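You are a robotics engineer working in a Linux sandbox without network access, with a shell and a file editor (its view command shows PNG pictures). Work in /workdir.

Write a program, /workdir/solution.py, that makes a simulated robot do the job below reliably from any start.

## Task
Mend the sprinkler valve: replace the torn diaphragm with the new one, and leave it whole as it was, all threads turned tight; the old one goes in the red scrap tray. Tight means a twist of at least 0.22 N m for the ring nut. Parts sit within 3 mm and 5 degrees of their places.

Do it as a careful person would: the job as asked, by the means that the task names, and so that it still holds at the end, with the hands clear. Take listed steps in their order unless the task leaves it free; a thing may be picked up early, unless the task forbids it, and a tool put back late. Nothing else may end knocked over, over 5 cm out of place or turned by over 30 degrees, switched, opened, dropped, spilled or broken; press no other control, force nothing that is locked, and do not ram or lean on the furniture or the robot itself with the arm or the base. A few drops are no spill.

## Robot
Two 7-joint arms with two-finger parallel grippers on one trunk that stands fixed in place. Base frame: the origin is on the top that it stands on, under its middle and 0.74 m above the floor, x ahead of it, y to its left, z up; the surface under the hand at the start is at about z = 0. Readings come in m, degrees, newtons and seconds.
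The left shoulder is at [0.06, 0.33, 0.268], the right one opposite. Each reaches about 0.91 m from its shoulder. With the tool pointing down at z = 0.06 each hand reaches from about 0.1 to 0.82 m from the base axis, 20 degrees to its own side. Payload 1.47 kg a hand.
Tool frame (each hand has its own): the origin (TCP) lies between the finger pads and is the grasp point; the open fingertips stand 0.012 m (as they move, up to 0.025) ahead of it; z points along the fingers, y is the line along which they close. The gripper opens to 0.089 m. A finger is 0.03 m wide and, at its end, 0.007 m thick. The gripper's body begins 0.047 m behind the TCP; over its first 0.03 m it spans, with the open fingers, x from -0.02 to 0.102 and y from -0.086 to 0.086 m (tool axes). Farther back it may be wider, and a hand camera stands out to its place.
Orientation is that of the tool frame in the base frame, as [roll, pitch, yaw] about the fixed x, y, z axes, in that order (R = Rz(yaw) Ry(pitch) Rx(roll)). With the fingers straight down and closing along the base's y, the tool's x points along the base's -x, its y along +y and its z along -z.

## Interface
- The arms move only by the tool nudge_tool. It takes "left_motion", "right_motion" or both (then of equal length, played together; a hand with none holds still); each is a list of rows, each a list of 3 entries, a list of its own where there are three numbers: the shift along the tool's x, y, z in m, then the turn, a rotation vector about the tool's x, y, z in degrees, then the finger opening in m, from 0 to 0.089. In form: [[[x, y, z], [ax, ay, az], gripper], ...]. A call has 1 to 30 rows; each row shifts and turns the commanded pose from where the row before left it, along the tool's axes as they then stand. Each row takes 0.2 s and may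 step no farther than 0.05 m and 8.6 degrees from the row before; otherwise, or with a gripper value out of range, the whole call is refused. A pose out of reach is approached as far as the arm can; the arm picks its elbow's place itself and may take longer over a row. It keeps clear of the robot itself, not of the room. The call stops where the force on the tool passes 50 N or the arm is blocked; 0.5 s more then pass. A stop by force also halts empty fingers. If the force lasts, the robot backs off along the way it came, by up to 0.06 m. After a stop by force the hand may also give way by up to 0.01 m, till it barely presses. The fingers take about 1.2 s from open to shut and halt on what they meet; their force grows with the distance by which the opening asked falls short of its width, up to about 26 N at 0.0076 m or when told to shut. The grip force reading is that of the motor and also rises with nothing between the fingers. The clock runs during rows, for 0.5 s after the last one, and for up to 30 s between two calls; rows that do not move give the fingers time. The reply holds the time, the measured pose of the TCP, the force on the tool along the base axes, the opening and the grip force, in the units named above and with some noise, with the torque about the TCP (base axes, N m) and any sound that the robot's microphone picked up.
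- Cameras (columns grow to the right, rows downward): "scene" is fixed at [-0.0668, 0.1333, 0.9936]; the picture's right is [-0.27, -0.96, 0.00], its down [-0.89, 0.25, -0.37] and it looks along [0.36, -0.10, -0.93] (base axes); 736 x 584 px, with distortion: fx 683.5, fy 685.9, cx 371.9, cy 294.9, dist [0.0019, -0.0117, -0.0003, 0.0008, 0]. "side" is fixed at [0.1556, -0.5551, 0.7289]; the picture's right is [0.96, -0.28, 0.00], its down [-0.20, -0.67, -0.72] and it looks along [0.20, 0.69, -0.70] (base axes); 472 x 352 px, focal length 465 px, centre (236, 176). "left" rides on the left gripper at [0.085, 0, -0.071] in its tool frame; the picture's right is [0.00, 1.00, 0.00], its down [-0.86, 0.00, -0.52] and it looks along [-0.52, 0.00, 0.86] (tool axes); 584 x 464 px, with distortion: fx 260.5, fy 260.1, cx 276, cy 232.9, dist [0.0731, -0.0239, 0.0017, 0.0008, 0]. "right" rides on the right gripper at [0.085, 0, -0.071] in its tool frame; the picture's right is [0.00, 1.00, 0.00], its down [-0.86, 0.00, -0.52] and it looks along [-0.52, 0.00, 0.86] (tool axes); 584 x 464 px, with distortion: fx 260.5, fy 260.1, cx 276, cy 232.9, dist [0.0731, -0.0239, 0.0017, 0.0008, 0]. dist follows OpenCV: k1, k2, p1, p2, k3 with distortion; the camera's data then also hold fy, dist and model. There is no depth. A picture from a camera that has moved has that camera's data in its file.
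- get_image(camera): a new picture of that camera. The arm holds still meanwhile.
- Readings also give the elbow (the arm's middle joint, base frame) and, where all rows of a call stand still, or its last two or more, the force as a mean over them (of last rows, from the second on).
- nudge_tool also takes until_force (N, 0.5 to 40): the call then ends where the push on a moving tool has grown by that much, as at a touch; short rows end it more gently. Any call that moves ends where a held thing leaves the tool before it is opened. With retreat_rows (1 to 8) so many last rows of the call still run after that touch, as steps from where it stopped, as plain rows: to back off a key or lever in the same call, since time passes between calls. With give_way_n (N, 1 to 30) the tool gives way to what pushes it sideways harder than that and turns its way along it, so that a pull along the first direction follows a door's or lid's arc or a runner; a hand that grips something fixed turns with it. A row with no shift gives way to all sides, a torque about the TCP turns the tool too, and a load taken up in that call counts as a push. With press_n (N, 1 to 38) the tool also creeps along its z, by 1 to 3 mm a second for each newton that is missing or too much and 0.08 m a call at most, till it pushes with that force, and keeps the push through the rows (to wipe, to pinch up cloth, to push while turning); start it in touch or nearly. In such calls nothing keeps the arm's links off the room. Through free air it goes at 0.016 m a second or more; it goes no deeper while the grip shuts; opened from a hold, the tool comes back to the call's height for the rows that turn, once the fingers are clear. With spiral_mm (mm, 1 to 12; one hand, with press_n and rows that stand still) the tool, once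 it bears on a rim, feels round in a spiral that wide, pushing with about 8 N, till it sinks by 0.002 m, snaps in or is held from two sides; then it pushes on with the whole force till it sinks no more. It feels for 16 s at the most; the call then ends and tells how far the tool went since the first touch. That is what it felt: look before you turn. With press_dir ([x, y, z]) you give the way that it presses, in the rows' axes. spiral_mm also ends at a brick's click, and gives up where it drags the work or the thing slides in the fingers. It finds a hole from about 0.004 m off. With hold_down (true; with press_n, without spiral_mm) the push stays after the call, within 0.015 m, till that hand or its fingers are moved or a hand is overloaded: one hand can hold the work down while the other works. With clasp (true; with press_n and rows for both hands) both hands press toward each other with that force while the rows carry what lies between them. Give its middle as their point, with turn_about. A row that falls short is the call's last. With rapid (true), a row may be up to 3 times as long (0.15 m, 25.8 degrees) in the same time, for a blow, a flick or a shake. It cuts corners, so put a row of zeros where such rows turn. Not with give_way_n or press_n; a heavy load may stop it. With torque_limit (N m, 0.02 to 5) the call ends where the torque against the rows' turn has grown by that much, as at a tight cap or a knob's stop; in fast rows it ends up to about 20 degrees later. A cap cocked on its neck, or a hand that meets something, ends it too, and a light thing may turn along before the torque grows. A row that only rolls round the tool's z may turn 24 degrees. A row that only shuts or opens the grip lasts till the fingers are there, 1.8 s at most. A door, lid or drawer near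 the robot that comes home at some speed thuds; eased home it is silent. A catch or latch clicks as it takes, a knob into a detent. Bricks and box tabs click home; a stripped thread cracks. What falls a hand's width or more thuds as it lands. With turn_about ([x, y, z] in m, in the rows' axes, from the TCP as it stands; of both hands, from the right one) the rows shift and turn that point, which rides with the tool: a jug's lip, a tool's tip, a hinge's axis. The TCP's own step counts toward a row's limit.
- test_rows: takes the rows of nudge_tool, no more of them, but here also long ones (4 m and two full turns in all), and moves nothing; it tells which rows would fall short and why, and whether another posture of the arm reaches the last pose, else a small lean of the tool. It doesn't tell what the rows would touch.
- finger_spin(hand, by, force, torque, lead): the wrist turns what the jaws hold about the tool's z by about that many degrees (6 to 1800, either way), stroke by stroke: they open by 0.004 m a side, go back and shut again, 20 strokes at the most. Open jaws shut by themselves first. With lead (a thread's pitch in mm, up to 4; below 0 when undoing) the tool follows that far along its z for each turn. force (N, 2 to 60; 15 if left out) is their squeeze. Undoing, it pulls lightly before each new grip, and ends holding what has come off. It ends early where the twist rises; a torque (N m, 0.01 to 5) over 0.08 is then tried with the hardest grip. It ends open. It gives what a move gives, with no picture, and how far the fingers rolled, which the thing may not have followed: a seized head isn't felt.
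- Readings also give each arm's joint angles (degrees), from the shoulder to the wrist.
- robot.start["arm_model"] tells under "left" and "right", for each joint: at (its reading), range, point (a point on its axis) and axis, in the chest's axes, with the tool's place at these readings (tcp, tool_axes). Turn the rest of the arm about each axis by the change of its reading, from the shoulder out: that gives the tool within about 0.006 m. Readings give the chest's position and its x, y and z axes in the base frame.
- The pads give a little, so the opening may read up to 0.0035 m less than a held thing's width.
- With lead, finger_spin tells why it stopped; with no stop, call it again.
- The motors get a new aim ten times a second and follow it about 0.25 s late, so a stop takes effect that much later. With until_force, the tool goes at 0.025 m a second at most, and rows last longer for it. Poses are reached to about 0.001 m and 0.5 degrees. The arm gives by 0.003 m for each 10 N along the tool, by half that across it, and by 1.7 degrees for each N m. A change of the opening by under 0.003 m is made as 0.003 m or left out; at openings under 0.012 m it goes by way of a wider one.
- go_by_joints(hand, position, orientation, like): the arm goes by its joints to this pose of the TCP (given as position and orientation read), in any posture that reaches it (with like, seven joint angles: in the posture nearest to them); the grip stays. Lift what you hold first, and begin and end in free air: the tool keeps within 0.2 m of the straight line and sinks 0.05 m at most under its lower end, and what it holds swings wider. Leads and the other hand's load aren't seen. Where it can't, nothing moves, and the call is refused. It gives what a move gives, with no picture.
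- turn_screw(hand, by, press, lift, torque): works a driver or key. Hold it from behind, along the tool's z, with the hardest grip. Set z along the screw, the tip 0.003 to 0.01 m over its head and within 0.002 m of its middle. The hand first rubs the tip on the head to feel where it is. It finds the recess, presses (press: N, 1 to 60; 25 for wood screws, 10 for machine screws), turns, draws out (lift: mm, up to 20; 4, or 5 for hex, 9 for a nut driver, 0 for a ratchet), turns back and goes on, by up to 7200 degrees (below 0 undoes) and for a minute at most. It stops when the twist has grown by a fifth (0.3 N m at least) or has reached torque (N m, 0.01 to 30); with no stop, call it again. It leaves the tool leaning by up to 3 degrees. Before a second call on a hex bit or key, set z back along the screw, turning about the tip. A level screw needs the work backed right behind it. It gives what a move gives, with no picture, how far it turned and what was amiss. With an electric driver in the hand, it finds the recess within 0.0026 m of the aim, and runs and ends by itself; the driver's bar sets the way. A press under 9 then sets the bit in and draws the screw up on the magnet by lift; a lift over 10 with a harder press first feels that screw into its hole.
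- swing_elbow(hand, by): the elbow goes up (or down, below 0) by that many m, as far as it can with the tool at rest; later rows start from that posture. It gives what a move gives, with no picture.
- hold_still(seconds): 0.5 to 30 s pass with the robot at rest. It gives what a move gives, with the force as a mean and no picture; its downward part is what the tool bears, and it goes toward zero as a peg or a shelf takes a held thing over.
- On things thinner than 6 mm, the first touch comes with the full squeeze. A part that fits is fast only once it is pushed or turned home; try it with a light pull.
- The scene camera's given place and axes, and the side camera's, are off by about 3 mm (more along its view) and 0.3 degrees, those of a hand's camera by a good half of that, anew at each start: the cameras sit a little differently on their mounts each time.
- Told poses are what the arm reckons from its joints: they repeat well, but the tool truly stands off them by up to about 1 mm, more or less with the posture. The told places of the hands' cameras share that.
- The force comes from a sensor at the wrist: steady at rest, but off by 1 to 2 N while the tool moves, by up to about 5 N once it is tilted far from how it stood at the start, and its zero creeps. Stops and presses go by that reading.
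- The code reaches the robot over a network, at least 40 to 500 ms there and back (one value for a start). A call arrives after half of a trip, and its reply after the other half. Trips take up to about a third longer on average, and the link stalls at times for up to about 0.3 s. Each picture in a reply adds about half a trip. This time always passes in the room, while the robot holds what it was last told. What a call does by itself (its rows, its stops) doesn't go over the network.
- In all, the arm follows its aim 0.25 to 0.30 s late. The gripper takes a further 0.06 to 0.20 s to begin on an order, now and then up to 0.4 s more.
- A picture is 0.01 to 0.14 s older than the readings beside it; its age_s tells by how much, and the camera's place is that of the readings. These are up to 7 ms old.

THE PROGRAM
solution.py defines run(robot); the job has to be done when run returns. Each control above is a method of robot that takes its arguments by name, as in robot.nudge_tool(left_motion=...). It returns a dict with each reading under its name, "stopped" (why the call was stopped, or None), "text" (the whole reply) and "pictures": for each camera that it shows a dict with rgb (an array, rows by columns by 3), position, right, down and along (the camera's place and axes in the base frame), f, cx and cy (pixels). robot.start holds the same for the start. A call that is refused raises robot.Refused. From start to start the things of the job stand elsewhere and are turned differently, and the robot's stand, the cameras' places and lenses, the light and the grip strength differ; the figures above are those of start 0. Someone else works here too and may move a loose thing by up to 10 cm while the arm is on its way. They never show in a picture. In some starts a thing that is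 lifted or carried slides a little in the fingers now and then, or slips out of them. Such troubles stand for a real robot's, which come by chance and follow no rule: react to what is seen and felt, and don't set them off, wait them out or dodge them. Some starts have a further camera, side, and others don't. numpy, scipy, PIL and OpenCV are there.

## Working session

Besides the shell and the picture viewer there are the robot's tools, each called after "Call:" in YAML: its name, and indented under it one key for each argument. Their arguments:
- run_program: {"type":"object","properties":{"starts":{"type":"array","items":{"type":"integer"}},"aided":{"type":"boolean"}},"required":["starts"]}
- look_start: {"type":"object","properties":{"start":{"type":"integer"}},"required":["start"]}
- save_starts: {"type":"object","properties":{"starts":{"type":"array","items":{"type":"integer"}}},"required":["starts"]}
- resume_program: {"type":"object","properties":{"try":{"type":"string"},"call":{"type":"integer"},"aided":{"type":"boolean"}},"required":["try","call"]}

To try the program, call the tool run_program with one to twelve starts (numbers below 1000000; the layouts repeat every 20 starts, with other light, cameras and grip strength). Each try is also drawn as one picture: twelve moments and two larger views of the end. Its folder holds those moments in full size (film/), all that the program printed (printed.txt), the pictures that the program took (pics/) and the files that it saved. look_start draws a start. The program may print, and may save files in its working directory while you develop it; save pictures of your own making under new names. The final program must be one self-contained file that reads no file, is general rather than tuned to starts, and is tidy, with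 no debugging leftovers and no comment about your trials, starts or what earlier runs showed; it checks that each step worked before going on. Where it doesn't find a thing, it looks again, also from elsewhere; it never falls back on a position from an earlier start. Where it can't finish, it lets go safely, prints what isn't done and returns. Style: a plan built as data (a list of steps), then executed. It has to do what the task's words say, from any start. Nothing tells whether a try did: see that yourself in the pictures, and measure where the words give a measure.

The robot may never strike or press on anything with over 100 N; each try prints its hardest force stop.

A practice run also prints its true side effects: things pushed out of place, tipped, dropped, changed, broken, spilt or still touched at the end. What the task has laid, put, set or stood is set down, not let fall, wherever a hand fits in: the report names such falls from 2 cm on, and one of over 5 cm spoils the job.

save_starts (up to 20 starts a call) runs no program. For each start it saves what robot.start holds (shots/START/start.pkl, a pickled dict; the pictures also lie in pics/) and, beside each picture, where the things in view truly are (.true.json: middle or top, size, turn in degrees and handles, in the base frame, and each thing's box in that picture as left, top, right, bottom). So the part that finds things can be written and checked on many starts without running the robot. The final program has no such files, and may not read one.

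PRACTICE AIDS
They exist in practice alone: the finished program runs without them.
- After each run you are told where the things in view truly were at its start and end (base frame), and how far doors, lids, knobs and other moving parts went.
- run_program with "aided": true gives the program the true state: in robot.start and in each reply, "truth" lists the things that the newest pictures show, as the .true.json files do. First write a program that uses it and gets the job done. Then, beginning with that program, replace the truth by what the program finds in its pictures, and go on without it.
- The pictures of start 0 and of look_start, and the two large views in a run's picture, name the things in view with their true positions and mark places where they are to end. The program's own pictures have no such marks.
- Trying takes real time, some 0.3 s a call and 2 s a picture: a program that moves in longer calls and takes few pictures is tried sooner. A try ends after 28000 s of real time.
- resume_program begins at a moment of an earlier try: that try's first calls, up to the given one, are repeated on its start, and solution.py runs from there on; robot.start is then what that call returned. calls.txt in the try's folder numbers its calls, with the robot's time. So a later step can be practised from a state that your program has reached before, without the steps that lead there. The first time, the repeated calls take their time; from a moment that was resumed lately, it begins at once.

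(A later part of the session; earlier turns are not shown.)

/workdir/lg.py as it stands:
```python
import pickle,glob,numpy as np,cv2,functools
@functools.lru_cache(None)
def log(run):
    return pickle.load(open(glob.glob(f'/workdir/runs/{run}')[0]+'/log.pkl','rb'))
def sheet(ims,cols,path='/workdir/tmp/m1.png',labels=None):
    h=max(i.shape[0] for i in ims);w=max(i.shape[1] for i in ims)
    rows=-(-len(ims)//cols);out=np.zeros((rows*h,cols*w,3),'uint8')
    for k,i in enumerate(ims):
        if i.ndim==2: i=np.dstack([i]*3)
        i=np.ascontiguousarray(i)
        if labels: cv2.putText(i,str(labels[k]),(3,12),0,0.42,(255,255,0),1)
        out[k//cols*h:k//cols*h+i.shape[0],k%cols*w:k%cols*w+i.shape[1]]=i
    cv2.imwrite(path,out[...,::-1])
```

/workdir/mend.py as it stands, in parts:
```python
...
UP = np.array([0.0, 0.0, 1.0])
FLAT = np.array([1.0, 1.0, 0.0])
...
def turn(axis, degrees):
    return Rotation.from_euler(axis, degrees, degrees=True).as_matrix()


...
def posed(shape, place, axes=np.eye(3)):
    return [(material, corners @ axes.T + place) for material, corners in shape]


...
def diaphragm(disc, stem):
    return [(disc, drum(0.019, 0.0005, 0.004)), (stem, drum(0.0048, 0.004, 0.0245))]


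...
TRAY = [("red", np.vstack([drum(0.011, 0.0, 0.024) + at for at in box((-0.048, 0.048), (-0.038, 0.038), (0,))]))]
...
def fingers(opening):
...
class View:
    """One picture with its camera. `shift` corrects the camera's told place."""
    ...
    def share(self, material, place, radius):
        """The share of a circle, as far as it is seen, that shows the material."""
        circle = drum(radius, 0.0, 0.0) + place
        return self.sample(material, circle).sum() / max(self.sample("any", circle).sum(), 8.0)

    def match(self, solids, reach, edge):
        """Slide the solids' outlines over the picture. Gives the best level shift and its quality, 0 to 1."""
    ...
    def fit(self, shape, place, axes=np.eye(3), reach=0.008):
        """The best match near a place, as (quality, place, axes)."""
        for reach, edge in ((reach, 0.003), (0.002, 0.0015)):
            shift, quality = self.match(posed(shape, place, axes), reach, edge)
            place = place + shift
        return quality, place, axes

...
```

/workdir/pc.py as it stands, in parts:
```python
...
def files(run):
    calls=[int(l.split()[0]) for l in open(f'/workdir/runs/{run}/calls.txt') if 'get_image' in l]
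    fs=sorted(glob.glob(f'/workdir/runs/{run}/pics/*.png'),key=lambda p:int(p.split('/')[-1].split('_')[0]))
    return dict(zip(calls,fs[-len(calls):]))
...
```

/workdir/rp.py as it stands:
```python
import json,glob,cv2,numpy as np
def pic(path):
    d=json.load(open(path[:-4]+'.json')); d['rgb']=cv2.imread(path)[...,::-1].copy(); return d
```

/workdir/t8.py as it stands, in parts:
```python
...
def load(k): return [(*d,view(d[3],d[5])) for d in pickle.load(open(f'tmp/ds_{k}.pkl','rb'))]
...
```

Call:
run_program:
  starts: [236,237,238,239,240,241,242,243,244,245,246,247]

```text
start 236: the program ran to its end; ended at 440 s after 229 calls; force stops 0; side effects: none; picture: runs/054_start236/film.png
truly, at the start (base frame, m): new diaphragm middle [0.128, -0.024, 0.014], turned 162.0 degrees; valve bonnet middle [0.33, 0.12, 0.107], turned -90.0 degrees; ring nut middle [0.33, 0.12, 0.082], turned -90.0 degrees; red scrap tray top [0.279, -0.174, 0.004], turned 150.0 degrees; red scrap tray middle [0.279, -0.174, 0.013], turned 150.0 degrees; leaflet middle [0.575, 0.032, 0.133], turned -93.0 degrees
truly, at the end (base frame, m): new diaphragm middle [0.128, -0.024, 0.014], turned 162.0 degrees; valve bonnet middle [0.212, -0.041, 0.032], turned -105.0 degrees; ring nut middle [0.36, 0.352, 0.01], turned -51.0 degrees; torn diaphragm middle [0.14, -0.144, 0.014], turned -89.0 degrees; red scrap tray top [0.281, -0.181, 0.004], turned 150.0 degrees; red scrap tray middle [0.281, -0.181, 0.013], turned 150.0 degrees
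scrap torn diaphragm: it did not come down inside the tray; trying again
scrap torn diaphragm: it did not come down inside the tray; trying again
scrap torn diaphragm: it did not come down inside the tray; trying again
scrap torn diaphragm: it did not come down inside the tray; trying again
scrap torn diaphragm: it did not come down inside the tray; trying again
scrap torn diaphragm: it did not come down inside the tray; trying again
scrap torn diaphragm: it did not come down inside the tray; trying again
scrap torn diaphragm: it did not come down inside the tray; trying again
scrap torn diaphragm: it did not come down inside the tray; trying again
scrap torn diaphragm: it did not come down inside the tray; trying again
scrap torn diaphragm: it did not come down inside the tray; trying again
scrap torn diaphragm: it did not come down inside the tray; trying again
scrap torn diaphragm: it did not come down inside the tray; trying again
scrap torn diaphragm: it did not come down inside the tray; trying again
scrap torn diaphragm: it did not come down inside the tray; trying again
scrap torn diaphragm: it did not come down inside the tray; trying again
Stopped at 'scrap torn diaphragm': it did not come down inside the tray.
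Not done: scrap torn diaphragm, insert new diaphragm, insert spring, insert bonnet, screw on ring nut, withdraw.

start 237: the program ran to its end; ended at 419 s after 212 calls; force stops 0; side effects: none; picture: runs/054_start237/film.png
truly, at the start (base frame, m): new diaphragm middle [0.061, -0.209, 0.014], turned 3.0 degrees; valve bonnet middle [0.18, 0.07, 0.107], turned -90.0 degrees; ring nut middle [0.18, 0.07, 0.082], turned -90.0 degrees; red scrap tray top [0.24, -0.2, 0.004], turned -90.0 degrees; leaflet middle [0.391, 0.101, 0.133], turned -96.0 degrees; red scrap tray middle [0.24, -0.2, 0.013], turned -90.0 degrees
truly, at the end (base frame, m): new diaphragm middle [0.18, 0.069, 0.084], turned 7.0 degrees; valve bonnet middle [0.18, 0.069, 0.107], turned -91.0 degrees; ring nut middle [0.18, 0.07, 0.082], turned 76.0 degrees; torn diaphragm middle [0.241, -0.204, 0.018], turned -90.0 degrees; red scrap tray top [0.243, -0.206, 0.004], turned -89.0 degrees; leaflet middle [0.391, 0.101, 0.133], turned -96.0 degrees; red scrap tray middle [0.243, -0.206, 0.013], turned -89.0 degrees
insert new diaphragm: it is not where it was; trying again
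insert new diaphragm: it is not where it was; trying again
The valve is mended and tight, and the torn diaphragm is in the scrap tray.

start 238: the program ran to its end; ended at 425 s after 198 calls; force stops 0; side effects: none; picture: runs/054_start238/film.png
truly, at the start (base frame, m): new diaphragm middle [0.316, 0.018, 0.014], turned 141.0 degrees; valve bonnet middle [0.23, 0.07, 0.107], turned -90.0 degrees; ring nut middle [0.23, 0.07, 0.082], turned -90.0 degrees; red scrap tray top [0.29, -0.2, 0.004], turned -90.0 degrees; leaflet middle [0.494, 0.038, 0.133], turned -80.0 degrees; red scrap tray middle [0.29, -0.2, 0.013], turned -90.0 degrees
truly, at the end (base frame, m): new diaphragm middle [0.23, 0.07, 0.084], turned 145.0 degrees; valve bonnet middle [0.23, 0.07, 0.107], turned -91.0 degrees; ring nut middle [0.23, 0.07, 0.082], turned 77.0 degrees; torn diaphragm middle [0.291, -0.2, 0.018], turned -89.0 degrees; red scrap tray top [0.29, -0.2, 0.004], turned -90.0 degrees; leaflet middle [0.494, 0.038, 0.133], turned -80.0 degrees; red scrap tray middle [0.29, -0.2, 0.013], turned -90.0 degrees
The valve is mended and tight, and the torn diaphragm is in the scrap tray.

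start 239: the program ran to its end; ended at 407 s after 197 calls; force stops 0; side effects: none; picture: runs/054_start239/film.png
truly, at the start (base frame, m): new diaphragm middle [0.369, -0.095, 0.014], turned 77.0 degrees; valve bonnet middle [0.28, 0.07, 0.107], turned -90.0 degrees; ring nut middle [0.28, 0.07, 0.082], turned -90.0 degrees; red scrap tray top [0.172, -0.125, 0.004], turned -45.0 degrees; leaflet middle [0.538, 0.144, 0.133], turned -89.0 degrees; red scrap tray middle [0.172, -0.125, 0.013], turned -45.0 degrees
truly, at the end (base frame, m): new diaphragm middle [0.28, 0.071, 0.084], turned 77.0 degrees; valve bonnet middle [0.281, 0.07, 0.107], turned -88.0 degrees; ring nut middle [0.28, 0.07, 0.082], turned 78.0 degrees; torn diaphragm middle [0.17, -0.124, 0.018], turned -91.0 degrees; red scrap tray top [0.172, -0.125, 0.004], turned -45.0 degrees; leaflet middle [0.538, 0.144, 0.133], turned -89.0 degrees; red scrap tray middle [0.172, -0.125, 0.013], turned -45.0 degrees
The valve is mended and tight, and the torn diaphragm is in the scrap tray.

start 240: the program ran to its end; ended at 406 s after 198 calls; force stops 0; side effects: none; picture: runs/054_start240/film.png
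truly, at the start (base frame, m): new diaphragm middle [0.185, -0.134, 0.014], turned 113.0 degrees; valve bonnet middle [0.33, 0.12, 0.107], turned -90.0 degrees; ring nut middle [0.33, 0.12, 0.082], turned -90.0 degrees; red scrap tray top [0.201, 0.051, 0.004], turned 56.0 degrees; leaflet middle [0.556, 0.245, 0.133], turned -80.0 degrees; red scrap tray middle [0.201, 0.051, 0.013], turned 56.0 degrees
truly, at the end (base frame, m): new diaphragm middle [0.33, 0.119, 0.084], turned 112.0 degrees; valve bonnet middle [0.33, 0.119, 0.107], turned -92.0 degrees; ring nut middle [0.33, 0.12, 0.082], turned 76.0 degrees; torn diaphragm middle [0.201, 0.05, 0.018], turned -90.0 degrees; red scrap tray top [0.201, 0.051, 0.004], turned 56.0 degrees; red scrap tray middle [0.201, 0.051, 0.013], turned 56.0 degrees; leaflet middle [0.556, 0.245, 0.133], turned -80.0 degrees
insert new diaphragm: it is not where it was; trying again
The valve is mended and tight, and the torn diaphragm is in the scrap tray.

start 241: the program ran to its end; ended at 407 s after 201 calls; force stops 0; side effects: none; picture: runs/054_start241/film.png
truly, at the start (base frame, m): new diaphragm middle [0.081, -0.055, 0.014], turned 25.0 degrees; valve bonnet middle [0.23, 0.02, 0.107], turned -90.0 degrees; ring nut middle [0.23, 0.02, 0.082], turned -90.0 degrees; red scrap tray top [0.29, -0.25, 0.004], turned -90.0 degrees; leaflet middle [0.461, 0.127, 0.133], turned -91.0 degrees; red scrap tray middle [0.29, -0.25, 0.013], turned -90.0 degrees
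truly, at the end (base frame, m): new diaphragm middle [0.23, 0.02, 0.084], turned 25.0 degrees; valve bonnet middle [0.23, 0.02, 0.107], turned -90.0 degrees; ring nut middle [0.23, 0.02, 0.082], turned 13.0 degrees; torn diaphragm middle [0.291, -0.25, 0.018], turned -89.0 degrees; red scrap tray top [0.29, -0.25, 0.004], turned -90.0 degrees; leaflet middle [0.461, 0.127, 0.133], turned -91.0 degrees; red scrap tray middle [0.29, -0.25, 0.013], turned -90.0 degrees
insert new diaphragm: it has to be taken anew, straight and by the main hand; trying again
The valve is mended and tight, and the torn diaphragm is in the scrap tray.

start 242: the program ran to its end; ended at 442 s after 217 calls; force stops 0; side effects: none; picture: runs/054_start242/film.png
truly, at the start (base frame, m): new diaphragm middle [0.188, -0.1, 0.014], turned 41.0 degrees; valve bonnet middle [0.38, 0.12, 0.107], turned -90.0 degrees; ring nut middle [0.38, 0.12, 0.082], turned -90.0 degrees; red scrap tray top [0.325, -0.149, 0.004], turned -165.0 degrees; red scrap tray middle [0.325, -0.149, 0.013], turned -165.0 degrees; leaflet middle [0.624, 0.083, 0.133], turned -106.0 degrees
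truly, at the end (base frame, m): new diaphragm middle [0.38, 0.12, 0.084], turned 41.0 degrees; valve bonnet middle [0.381, 0.12, 0.107], turned -88.0 degrees; ring nut middle [0.38, 0.12, 0.082], turned 62.0 degrees; torn diaphragm middle [0.325, -0.15, 0.018], turned -90.0 degrees; red scrap tray top [0.325, -0.149, 0.004], turned -165.0 degrees; leaflet middle [0.624, 0.083, 0.133], turned -106.0 degrees; red scrap tray middle [0.325, -0.149, 0.013], turned -165.0 degrees
set aside ring nut: it slipped out of the fingers; trying again
set aside ring nut: it is not where it was; trying again
scrap torn diaphragm: the tray is not where it was; trying again
insert new diaphragm: it is not where it was; trying again
The valve is mended and tight, and the torn diaphragm is in the scrap tray.

start 243: the program ran to its end; ended at 547 s after 285 calls; force stops 0; side effects: none; picture: runs/054_start243/film.png
truly, at the start (base frame, m): new diaphragm middle [0.126, -0.197, 0.014], turned 17.0 degrees; valve bonnet middle [0.23, 0.12, 0.107], turned -90.0 degrees; ring nut middle [0.23, 0.12, 0.082], turned -90.0 degrees; red scrap tray top [0.127, 0.087, 0.004], turned -96.0 degrees; leaflet middle [0.464, 0.17, 0.133], turned -94.0 degrees; red scrap tray middle [0.127, 0.087, 0.013], turned -96.0 degrees
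truly, at the end (base frame, m): new diaphragm middle [0.231, 0.12, 0.084], turned 17.0 degrees; valve bonnet middle [0.23, 0.12, 0.107], turned -89.0 degrees; ring nut middle [0.23, 0.12, 0.082], turned 77.0 degrees; torn diaphragm middle [0.128, 0.086, 0.018], turned -90.0 degrees; red scrap tray top [0.127, 0.086, 0.004], turned -96.0 degrees; red scrap tray middle [0.127, 0.086, 0.013], turned -96.0 degrees; leaflet middle [0.464, 0.17, 0.133], turned -94.0 degrees
insert new diaphragm: it has to be taken anew, straight and by the main hand; trying again
The valve is mended and tight, and the torn diaphragm is in the scrap tray.

start 244: the program ran to its end; ended at 470 s after 238 calls; force stops 0; side effects: none; picture: runs/054_start244/film.png
truly, at the start (base frame, m): new diaphragm middle [0.143, 0.032, 0.014], turned -53.0 degrees; valve bonnet middle [0.23, 0.07, 0.107], turned -90.0 degrees; ring nut middle [0.23, 0.07, 0.082], turned -90.0 degrees; red scrap tray top [0.171, -0.208, 0.004], turned 108.0 degrees; leaflet middle [0.451, -0.006, 0.133], turned -108.0 degrees; red scrap tray middle [0.171, -0.208, 0.013], turned 108.0 degrees
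truly, at the end (base frame, m): new diaphragm middle [0.229, 0.07, 0.083], turned -53.0 degrees; valve bonnet middle [0.23, 0.07, 0.107], turned -91.0 degrees; ring nut middle [0.23, 0.07, 0.082], turned 129.0 degrees; torn diaphragm middle [0.17, -0.208, 0.018], turned -90.0 degrees; red scrap tray top [0.171, -0.208, 0.004], turned 108.0 degrees; leaflet middle [0.451, -0.006, 0.133], turned -108.0 degrees; red scrap tray middle [0.171, -0.208, 0.013], turned 108.0 degrees
insert spring: it did not sink into its seat; trying again
insert bonnet: it did not sink into its seat; trying again
The valve is mended and tight, and the torn diaphragm is in the scrap tray.

start 245: the program ran to its end; ended at 410 s after 195 calls; force stops 0; side effects: none; picture: runs/054_start245/film.png
truly, at the start (base frame, m): new diaphragm middle [0.184, -0.094, 0.014], turned 170.0 degrees; valve bonnet middle [0.38, 0.12, 0.107], turned -90.0 degrees; ring nut middle [0.38, 0.12, 0.082], turned -90.0 degrees; red scrap tray top [0.4, -0.074, 0.004], turned 8.0 degrees; red scrap tray middle [0.4, -0.074, 0.013], turned 8.0 degrees; leaflet middle [0.604, 0.171, 0.133], turned -85.0 degrees
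truly, at the end (base frame, m): new diaphragm middle [0.38, 0.12, 0.084], turned 170.0 degrees; valve bonnet middle [0.38, 0.12, 0.107], turned -89.0 degrees; ring nut middle [0.38, 0.12, 0.082], turned 61.0 degrees; torn diaphragm middle [0.401, -0.074, 0.018], turned -90.0 degrees; red scrap tray top [0.4, -0.074, 0.004], turned 8.0 degrees; leaflet middle [0.604, 0.171, 0.133], turned -85.0 degrees; red scrap tray middle [0.4, -0.074, 0.013], turned 8.0 degrees
The valve is mended and tight, and the torn diaphragm is in the scrap tray.

start 246: the program ran to its end; ended at 407 s after 198 calls; force stops 0; side effects: none; picture: runs/054_start246/film.png
truly, at the start (base frame, m): new diaphragm middle [0.167, -0.023, 0.014], turned 138.0 degrees; valve bonnet middle [0.33, 0.12, 0.107], turned -90.0 degrees; ring nut middle [0.33, 0.12, 0.082], turned -90.0 degrees; red scrap tray top [0.346, -0.134, 0.004], turned 97.0 degrees; leaflet middle [0.557, 0.237, 0.133], turned -94.0 degrees; red scrap tray middle [0.346, -0.134, 0.013], turned 97.0 degrees
truly, at the end (base frame, m): new diaphragm middle [0.33, 0.12, 0.084], turned 139.0 degrees; valve bonnet middle [0.33, 0.12, 0.107], turned -91.0 degrees; ring nut middle [0.33, 0.12, 0.082], turned 74.0 degrees; torn diaphragm middle [0.347, -0.134, 0.018], turned -90.0 degrees; red scrap tray top [0.346, -0.134, 0.004], turned 97.0 degrees; leaflet middle [0.557, 0.237, 0.133], turned -94.0 degrees; red scrap tray middle [0.346, -0.134, 0.013], turned 97.0 degrees
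insert new diaphragm: it is not where it was; trying again
The valve is mended and tight, and the torn diaphragm is in the scrap tray.

start 247: the program ran to its end; ended at 384 s after 192 calls; force stops 0; side effects: none; picture: runs/054_start247/film.png
truly, at the start (base frame, m): new diaphragm middle [0.245, -0.023, 0.014], turned -110.0 degrees; valve bonnet middle [0.23, 0.17, 0.107], turned -90.0 degrees; ring nut middle [0.23, 0.17, 0.082], turned -90.0 degrees; red scrap tray top [0.114, -0.119, 0.004], turned -9.0 degrees; leaflet middle [0.475, 0.085, 0.133], turned -73.0 degrees
truly, at the end (base frame, m): new diaphragm middle [0.23, 0.171, 0.084], turned -110.0 degrees; valve bonnet middle [0.231, 0.17, 0.107], turned -90.0 degrees; ring nut middle [0.23, 0.17, 0.082], turned 79.0 degrees; torn diaphragm middle [0.115, -0.119, 0.018], turned -106.0 degrees; red scrap tray top [0.114, -0.12, 0.004], turned -9.0 degrees; leaflet middle [0.475, 0.085, 0.133], turned -73.0 degrees; red scrap tray middle [0.114, -0.12, 0.013], turned -9.0 degrees
The valve is mended and tight, and the torn diaphragm is in the scrap tray.
```

View /workdir/runs/054_start236/film.png

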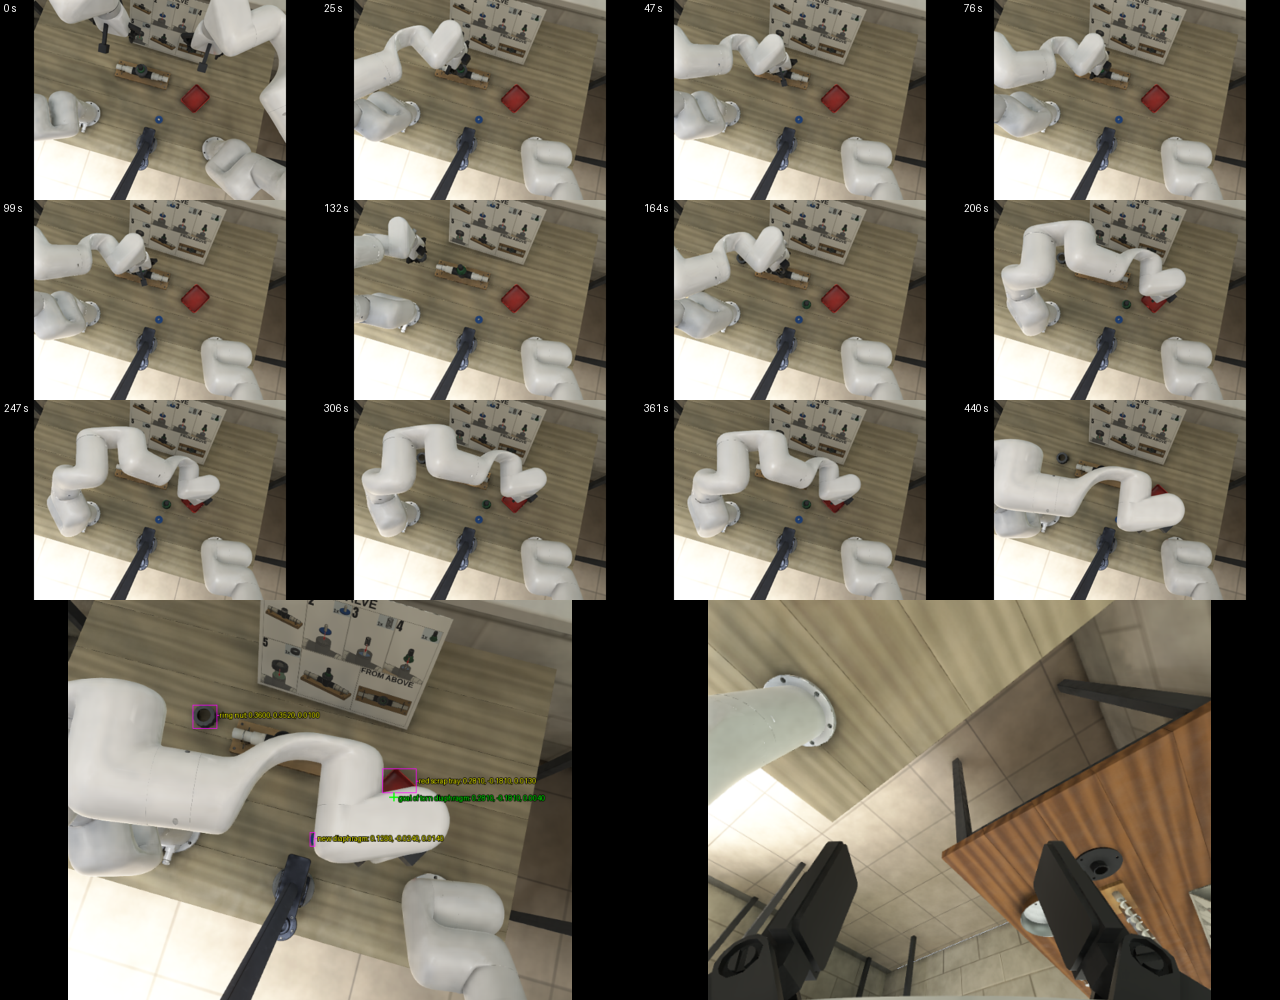

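```bash
cd /workdir; ls runs/054_start236/pics | head -80; sed -n 85,135p runs/054_start236/calls.txt; cat build.sh; cat shim.py; cat ed.py; cat pc.py
```

```text
000_left.json
000_left.png
000_right.json
000_right.png
000_scene.json
000_scene.png
000_side.json
000_side.png
004_scene.json
004_scene.png
010_left.json
010_left.png
018_left.json
018_left.png
023_left.json
023_left.png
076_left.json
076_left.png
080_left.json
080_left.png
090_left.json
090_left.png
094_left.json
094_left.png
104_left.json
104_left.png
108_left.json
108_left.png
118_left.json
118_left.png
121_left.json
121_left.png
124_left.json
124_left.png
127_left.json
127_left.png
131_left.json
131_left.png
133_left.json
133_left.png
136_left.json
136_left.png
140_left.json
140_left.png
142_left.json
142_left.png
145_left.json
145_left.png
149_left.json
149_left.png
151_left.json
151_left.png
154_left.json
154_left.png
158_left.json
158_left.png
160_left.json
160_left.png
163_left.json
163_left.png
167_left.json
167_left.png
169_left.json
169_left.png
172_left.json
172_left.png
176_left.json
176_left.png
178_left.json
178_left.png
181_left.json
181_left.png
184_left.json
184_left.png
187_left.json
187_left.png
190_left.json
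190_left.png
193_left.json
193_left.png
85 179.5 s nudge_tool
86 180.9 s nudge_tool
87 181.1 s get_image
88 181.4 s test_rows
89 184.9 s nudge_tool
90 187.5 s nudge_tool
91 189.1 s nudge_tool
92 190.4 s nudge_tool
93 190.6 s test_rows
94 195.9 s nudge_tool
95 196.1 s get_image
96 199.7 s nudge_tool
97 203.8 s nudge_tool
98 204.0 s get_image
99 206.4 s nudge_tool
100 206.6 s get_image
101 209.4 s test_rows
102 211.3 s nudge_tool
103 211.5 s get_image
104 214.6 s nudge_tool
105 218.7 s nudge_tool
106 218.8 s get_image
107 221.3 s nudge_tool
108 221.5 s get_image
109 223.6 s test_rows
110 225.5 s nudge_tool
111 225.7 s get_image
112 228.7 s nudge_tool
113 232.8 s nudge_tool
114 232.9 s get_image
115 235.4 s nudge_tool
116 235.6 s get_image
117 237.6 s test_rows
118 239.6 s nudge_tool
119 239.8 s get_image
120 242.9 s nudge_tool
121 246.9 s nudge_tool
122 247.1 s get_image
123 249.6 s nudge_tool
124 249.7 s get_image
125 251.6 s test_rows
126 253.6 s nudge_tool
127 253.7 s get_image
128 256.6 s nudge_tool
129 260.5 s nudge_tool
130 260.7 s get_image
131 263.1 s nudge_tool
132 263.3 s get_image
133 265.3 s test_rows
134 267.2 s nudge_tool
135 267.4 s get_image
cat /workdir/mend.py /workdir/shim.py $1 > /workdir/solution.py && python3 -m py_compile /workdir/solution.py && echo built


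# ---- debug shim (not part of the final program)
_clean_run = run
def _r(x, n=4): return np.round(np.array(x, float), n).tolist()
class _Spy:
    def __init__(s, robot):
        s.robot, s.start, s.Refused, s.n, s.clock, s.pics, s.truth = robot, robot.start, robot.Refused, 0, 0, 0, {}
    def __getattr__(s, name):
        f = getattr(s.robot, name)
        def call(**k):
            s.n += 1
            try: r = f(**k)
            except Exception as e:
                print('      #%d %s REFUSED %s' % (s.n, name, e)); raise
            s.clock = r.get('clock', s.clock)
            for t in r.get('truth', []):
                if 'centre' in t: s.truth[t['name']] = t
            if name == 'test_rows':
                if 'every row' not in r['text']: print('      #%d test %s' % (s.n, ' '.join(r['text'].split())[:170]))
            elif name == 'get_image':
                print('      #%d pic %s' % (s.n, k['camera']), [(t['name'][-8:], t['centre'], t['tilt']) for t in r.get('truth', []) if 'centre' in t and t['name'] != 'leaflet'])
            else:
                h = k.get('hand') or ('left' if 'left_motion' in k else 'right')
                rows = k.get(h + '_motion', [])
                ex = [l for l in r['text'].split('\n') if l.strip() and not l.startswith(('clock', 'left', 'right', 'chest', 'stopped', 'truth'))]
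                print('      #%d t%.0f %s %dr %s p%s w%.4f F%s Tz%.2f j4,7 %s %s %s' % (s.n, s.clock, h[0], len(rows), {a: b for a, b in k.items() if 'motion' not in a} or '', r[h + '_position'], r[h + '_grip_width'], r[h + '_wrist_force'], r[h + '_torque'][2], [round(r[h + '_joint angles'][i]) for i in (3, 6)], (r['stopped'] or '')[:75], str(ex)[:300] if ex else ''))
            return r
        return call
def _trace(cls, name, show):
    f = getattr(cls, name)
    def g(self, *a, **k):
        r = f(self, *a, **k); print('   ', name, show(self, r, *a)); return r
    setattr(cls, name, g)
def _name(job, t): return [n for n, x in job.things.items() if x is t][0]
def _setup():
    _trace(Job, 'spot', lambda s, r, t, v: (_name(s, t), r, None if t.place is None else _r(t.place)))
    _trace(Job, 'approach', lambda s, r, *a: r and (s.hand.name, _r(r.place), round(r.heading), round(r.heading - s.hand.outward(r.place)), r.lean))
    _trace(Hand, 'lower', lambda s, r, g, *a: ('gap %.1f' % (1000 * r), 'xy err', _r(1000 * (s.place - g.place)[:2], 1), 'foot', None if s.load_foot is None else _r(1000 * s.load_foot, 1)))
    _trace(Job, 'centre_on_valve', lambda s, r: (s.main.name, _r(s.valve.place), 'cam', _r(1000 * s.main.camera_shift, 1), _r(s.stroke, 0)))
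    fit, search = View.fit, View.search
    def fit2(self, *a, **k):
        r = fit(self, *a, **k)
        if not getattr(self, 'busy', 0): print('    fit Q%.2f' % r[0], _r(r[1]), 'shift', _r(1000 * (r[1] - a[1]), 1))
        return r
    def search2(self, thing, *a):
        self.busy = 1; r = search(self, thing, *a); self.busy = 0
        print('    search', thing.colour, [('%.2f' % x[0], _r(x[1], 3), _r(x[2][:, 2], 1)) for x in sorted(r, key=lambda x: -x[0])[:3]]); return r
    View.fit, View.search = fit2, search2
    do = Job.do
    def do2(self, *a):
        print('STEP', a, 'call', self.robot.n, 't', self.robot.clock)
        try: return do(self, *a)
        finally:
            if a[0] in ('centre_on_valve', 'scrap'):
                cv2.imwrite('map_%s.png' % a[0], cv2.resize(np.uint8(255 * np.sqrt(self.heights(0.0) / 0.28))[::-1, ::-1], None, fx=2, fy=2))
    Job.do = do2
def run(robot):
    import traceback, io, contextlib
    _setup()
    out = io.StringIO()
    try:
        with contextlib.redirect_stdout(out):
            try: _clean_run(_Spy(robot))
            except Exception: print('CRASH', traceback.format_exc())
    finally:
        open('trace.txt', 'w').write(out.getvalue())
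        L = out.getvalue().split('\n')
        if 'CRASH' in out.getvalue(): print('\n'.join(L[-8:]))
        else: print('\n'.join(l[:150] for l in L if l and not l.startswith((' ', 'STEP'))))
class Ed:
    def __init__(s,p='mend.py'): s.p=p; s.s=open(p).read()
    def rep(s,a,b,n=1):
        assert s.s.count(a)==n,(s.s.count(a),a)
        s.s=s.s.replace(a,b)
    def span(s,a,b,new):
        assert s.s.count(a)==1,(s.s.count(a),a)
        i=s.s.index(a); j=s.s.index(b,i); s.s=s.s[:i]+new+s.s[j:]
    def save(s): open(s.p,'w').write(s.s)
"""pc.py RUN calls x,y,z [half-size m] : crops of get_image pictures around a point -> tmp/m1.png"""
import sys,glob,numpy as np,cv2
from rp import pic
from lg import sheet
def files(run):
    calls=[int(l.split()[0]) for l in open(f'/workdir/runs/{run}/calls.txt') if 'get_image' in l]
    fs=sorted(glob.glob(f'/workdir/runs/{run}/pics/*.png'),key=lambda p:int(p.split('/')[-1].split('_')[0]))
    return dict(zip(calls,fs[-len(calls):]))
def crop(p,at,half,size=260):
    from mend import View
    v=View(p); c=v.project(np.array(at)); r=half*p['f']/((np.array(at)-v.eye)@v.axes[2])
    k=size/2/r; M=np.float32([[k,0,size/2-k*c[0]],[0,k,size/2-k*c[1]]])
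    return cv2.warpAffine(p['rgb'],M,(size,size),flags=cv2.INTER_CUBIC)
if __name__=='__main__':
    ims=[];labs=[]
    a=sys.argv[1:]
    while a:
        run,calls,at,half=a[:4]; a=a[4:]
        F=files(run)
        for c in map(int,calls.split(',')):
            ims.append(crop(pic(F[c]),list(map(float,at.split(','))),float(half))); labs.append(f'{run[9:]}#{c}')
    sheet(ims,min(len(ims),5),labels=labs)
```

```bash
cd /workdir && cp mend.py old_mend_053.py && python3 - <<'E'
from pc import files
from rp import pic
from lg import sheet
from mend import *
F=files('054_start236')
ims=[];labs=[]
for c in (95,98,100,103,106,108):
    p=pic(F[c]); ims.append(p['rgb']); labs.append(f'#{c} eye {np.round(p["position"],3)}')
sheet(ims,3,labels=labs)
E
```

```text
(no output)
```

View /workdir/tmp/m1.png

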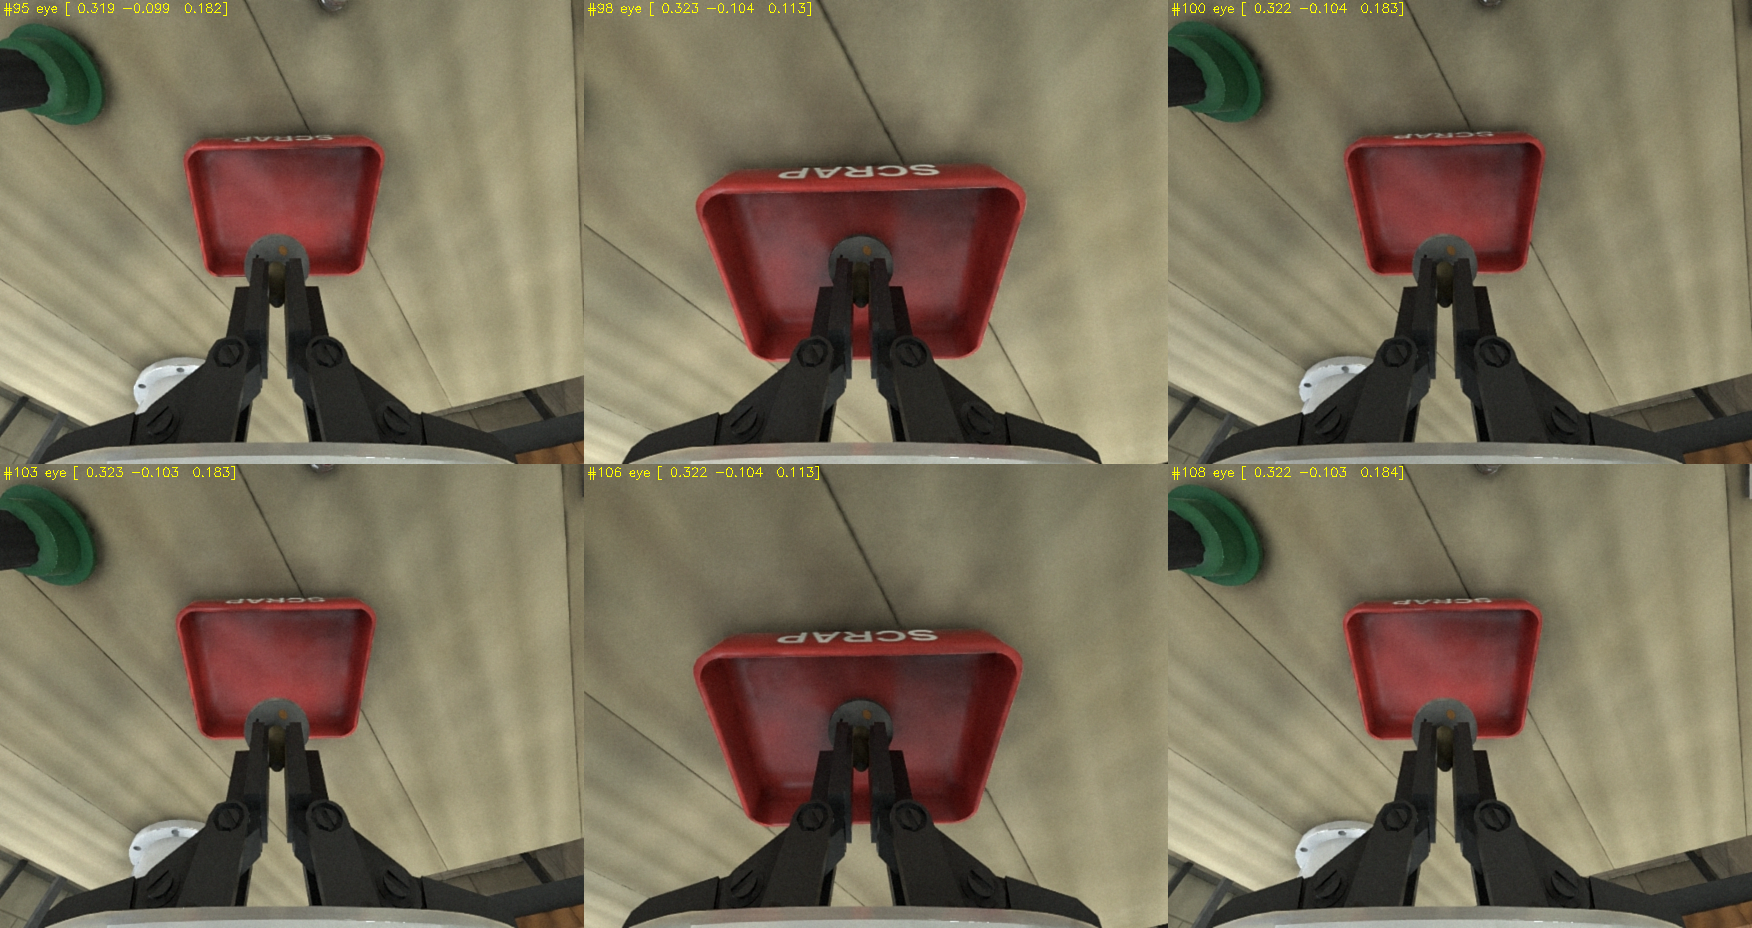

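```bash
cd /workdir && cat rp.py | head -40 && cat > t40.py <<'E'
import glob,re,sys,json,numpy as np
from pc import files
from rp import pic
from mend import *
def tool(p):
    ax=np.array([p['right'],p['down'],p['along']])
    cam=np.array([[0,1,0],[-0.856,0,-0.517],[-0.517,0,0.856]])
    R=ax.T@cam
    return np.array(p['position'])-R@np.array([0.085,0,-0.071]),R
out=[]
for d in sorted(glob.glob('runs/04[78]_*')+glob.glob('runs/05[34]_*')+glob.glob('runs/03[23]_*')):
    run=d.split('/')[1]; F=files(run); n=0
    for c,f in F.items():
        if 'scene' in f: continue
        j=json.load(open(f[:-3]+'json'))
        if not 0.105<j['position'][2]<0.122: continue
        p=pic(f); at,R=tool(p)
        if R[2,2]>-0.99: continue
        foot=at*FLAT+0.004*UP
        g=posed(fingers(0.0084),at,R)+posed(diaphragm('worn','any'),foot)
        v=View(p,0.0,g)
        if v.share('red',foot,0.04)<0.3: continue
        best=max((v.fit(TRAY,foot*FLAT,turn('z',a),0.02) for a in range(0,180,10)),key=lambda m:m[0])
        out.append((v.share('red',foot,0.028),v.share('wood',foot,0.028),run,c,best[0],np.linalg.norm(best[1]-foot*FLAT)*1000))
        n+=1
        if n>1: break
out.sort()
for o in out[:14]: print('red %.2f wood %.2f %s #%d fit %.2f off %.1f'%o)
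print(len(out),'max wood',max(o[1] for o in out),'min fit',sorted(round(o[4],2) for o in out)[:8],'max off',sorted(round(o[5],1) for o in out)[-5:])
E
python3 t40.py
```

```text
import json,glob,cv2,numpy as np
def pic(path):
    d=json.load(open(path[:-4]+'.json')); d['rgb']=cv2.imread(path)[...,::-1].copy(); return d
red 0.25 wood 0.63 054_start237 #127 fit 0.10 off 30.3
red 0.66 wood 0.00 054_start236 #98 fit 0.44 off 3.9
red 0.68 wood 0.00 054_start236 #106 fit 0.44 off 3.6
red 0.85 wood 0.00 048_start222 #98 fit 0.45 off 1.7
red 0.87 wood 0.00 053_start233 #98 fit 0.59 off 2.0
red 0.90 wood 0.00 048_start218 #98 fit 0.68 off 1.8
red 0.91 wood 0.00 048_start220 #98 fit 0.37 off 2.6
red 0.92 wood 0.00 032_start106 #101 fit 0.57 off 1.7
red 0.93 wood 0.00 047_start203 #98 fit 0.45 off 1.7
red 0.94 wood 0.00 047_start202 #98 fit 0.45 off 1.3
red 0.96 wood 0.00 054_start247 #99 fit 0.73 off 1.8
red 0.96 wood 0.00 054_start241 #99 fit 0.66 off 0.7
red 0.96 wood 0.00 033_start113 #88 fit 0.65 off 1.5
red 0.96 wood 0.00 054_start246 #98 fit 0.61 off 0.4
67 max wood 0.6301868 min fit [0.1, 0.31, 0.36, 0.37, 0.37, 0.39, 0.39, 0.4] max off [np.float64(5.4), np.float64(5.5), np.float64(5.9), np.float64(6.2), np.float64(30.3)]
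```

```bash
cd /workdir && cat > t41.py <<'E'
import glob,re,collections
Q=collections.defaultdict(list)
for f in sorted(glob.glob('runs/0[2-5]*/trace.txt')):
    run=f.split('/')[1]
    if int(run[:3])<29 or int(run[:3]) in (31,): continue
    step=None; last=None
    for l in open(f):
        if l.startswith('STEP'): step=re.findall(r"'([^']*)'",l); step=' '.join(step)
        m=re.match(r'\s+fit Q(\S+)',l)
        if m: Q[(step,'fit')].append((float(m[1]),run))
        m=re.match(r"\s+search (\w+) \[\('(\S+)'",l)
        if m: last=(m[1],float(m[2]))
        elif re.match(r"\s+search",l): last=(l.split()[1],0.0)
        m=re.match(r"\s+spot \('([^']*)', (True|False)",l)
        if m and last: Q[(step,'spot '+m[1]+' '+m[2])].append((last[1],run))
for k,v in sorted(Q.items()):
    v.sort(); print(k,len(v),'median',v[len(v)//2][0],[(q,r.replace('start','')) for q,r in v[:5]])
E
python3 t41.py
```

```text
Traceback (most recent call last):
  File "/workdir/t41.py", line 16, in <module>
    for k,v in sorted(Q.items()):
               ~~~~~~^^^^^^^^^^^
TypeError: '<' not supported between instances of 'NoneType' and 'str'
```

```bash
cd /workdir && cat > t42.py <<'E'
import glob,re,sys,json,numpy as np
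from pc import files
from rp import pic
from mend import *
def tool(p):
    ax=np.array([p['right'],p['down'],p['along']])
    cam=np.array([[0,1,0],[-0.856,0,-0.517],[-0.517,0,0.856]])
    R=ax.T@cam
    return np.array(p['position'])-R@np.array([0.085,0,-0.071]),R
out=[]
for d in sorted(glob.glob('runs/04[78]_*')+glob.glob('runs/05[34]_*')+glob.glob('runs/03[23]_*')):
    run=d.split('/')[1]; F=files(run); cs=list(F)
    for i,c in enumerate(cs):
        f=F[c]
        if 'scene' in f: continue
        j=json.load(open(f[:-3]+'json'))
        if not 0.105<j['position'][2]<0.122: continue
        p=pic(f); at,R=tool(p)
        if R[2,2]>-0.99: continue
        foot=at*FLAT+0.004*UP
        g=posed(fingers(0.0084),at,R)+posed(diaphragm('worn','any'),foot)
        v=View(p,0.0,g)
        if v.share('red',foot,0.04)<0.3 or v.share('wood',foot,0.028)>0.3: continue
        p=pic(F[cs[i-1]]); a,R=tool(p)
        v=View(p,0.0,posed(fingers(0.0084),a,R)+posed(diaphragm('worn','any'),a-0.039*UP))
        hover=max(v.fit(TRAY,foot*FLAT,turn('z',t),0.02)[0] for t in range(0,180,5))
        p=pic(F[cs[i+1]]); a,R=tool(p)
        v=View(p,0.0,posed(fingers(0.026),a,R))
        after=v.fit(diaphragm('worn','any'),foot)[0]
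        out.append((hover,after,run,c)); break
print('hover',[(round(o[0],2),o[2]) for o in sorted(out)[:8]],'median',np.median([o[0] for o in out]))
print('after',[(round(o[1],2),o[2]) for o in sorted(out,key=lambda o:o[1])[:8]],'median',np.median([o[1] for o in out]))
E
python3 t42.py
```

```text
hover [(0.51, '048_start223'), (0.6, '053_start226'), (0.6, '053_start233'), (0.64, '032_start110'), (0.65, '048_start220'), (0.65, '047_start206'), (0.65, '033_start115'), (0.65, '032_start104')] median 0.7827021479606628
after [(0.05, '054_start236'), (0.71, '048_start213'), (0.71, '047_start205'), (0.73, '053_start234'), (0.75, '054_start240'), (0.76, '047_start204'), (0.77, '032_start104'), (0.79, '048_start212')] median 0.8956142663955688
```

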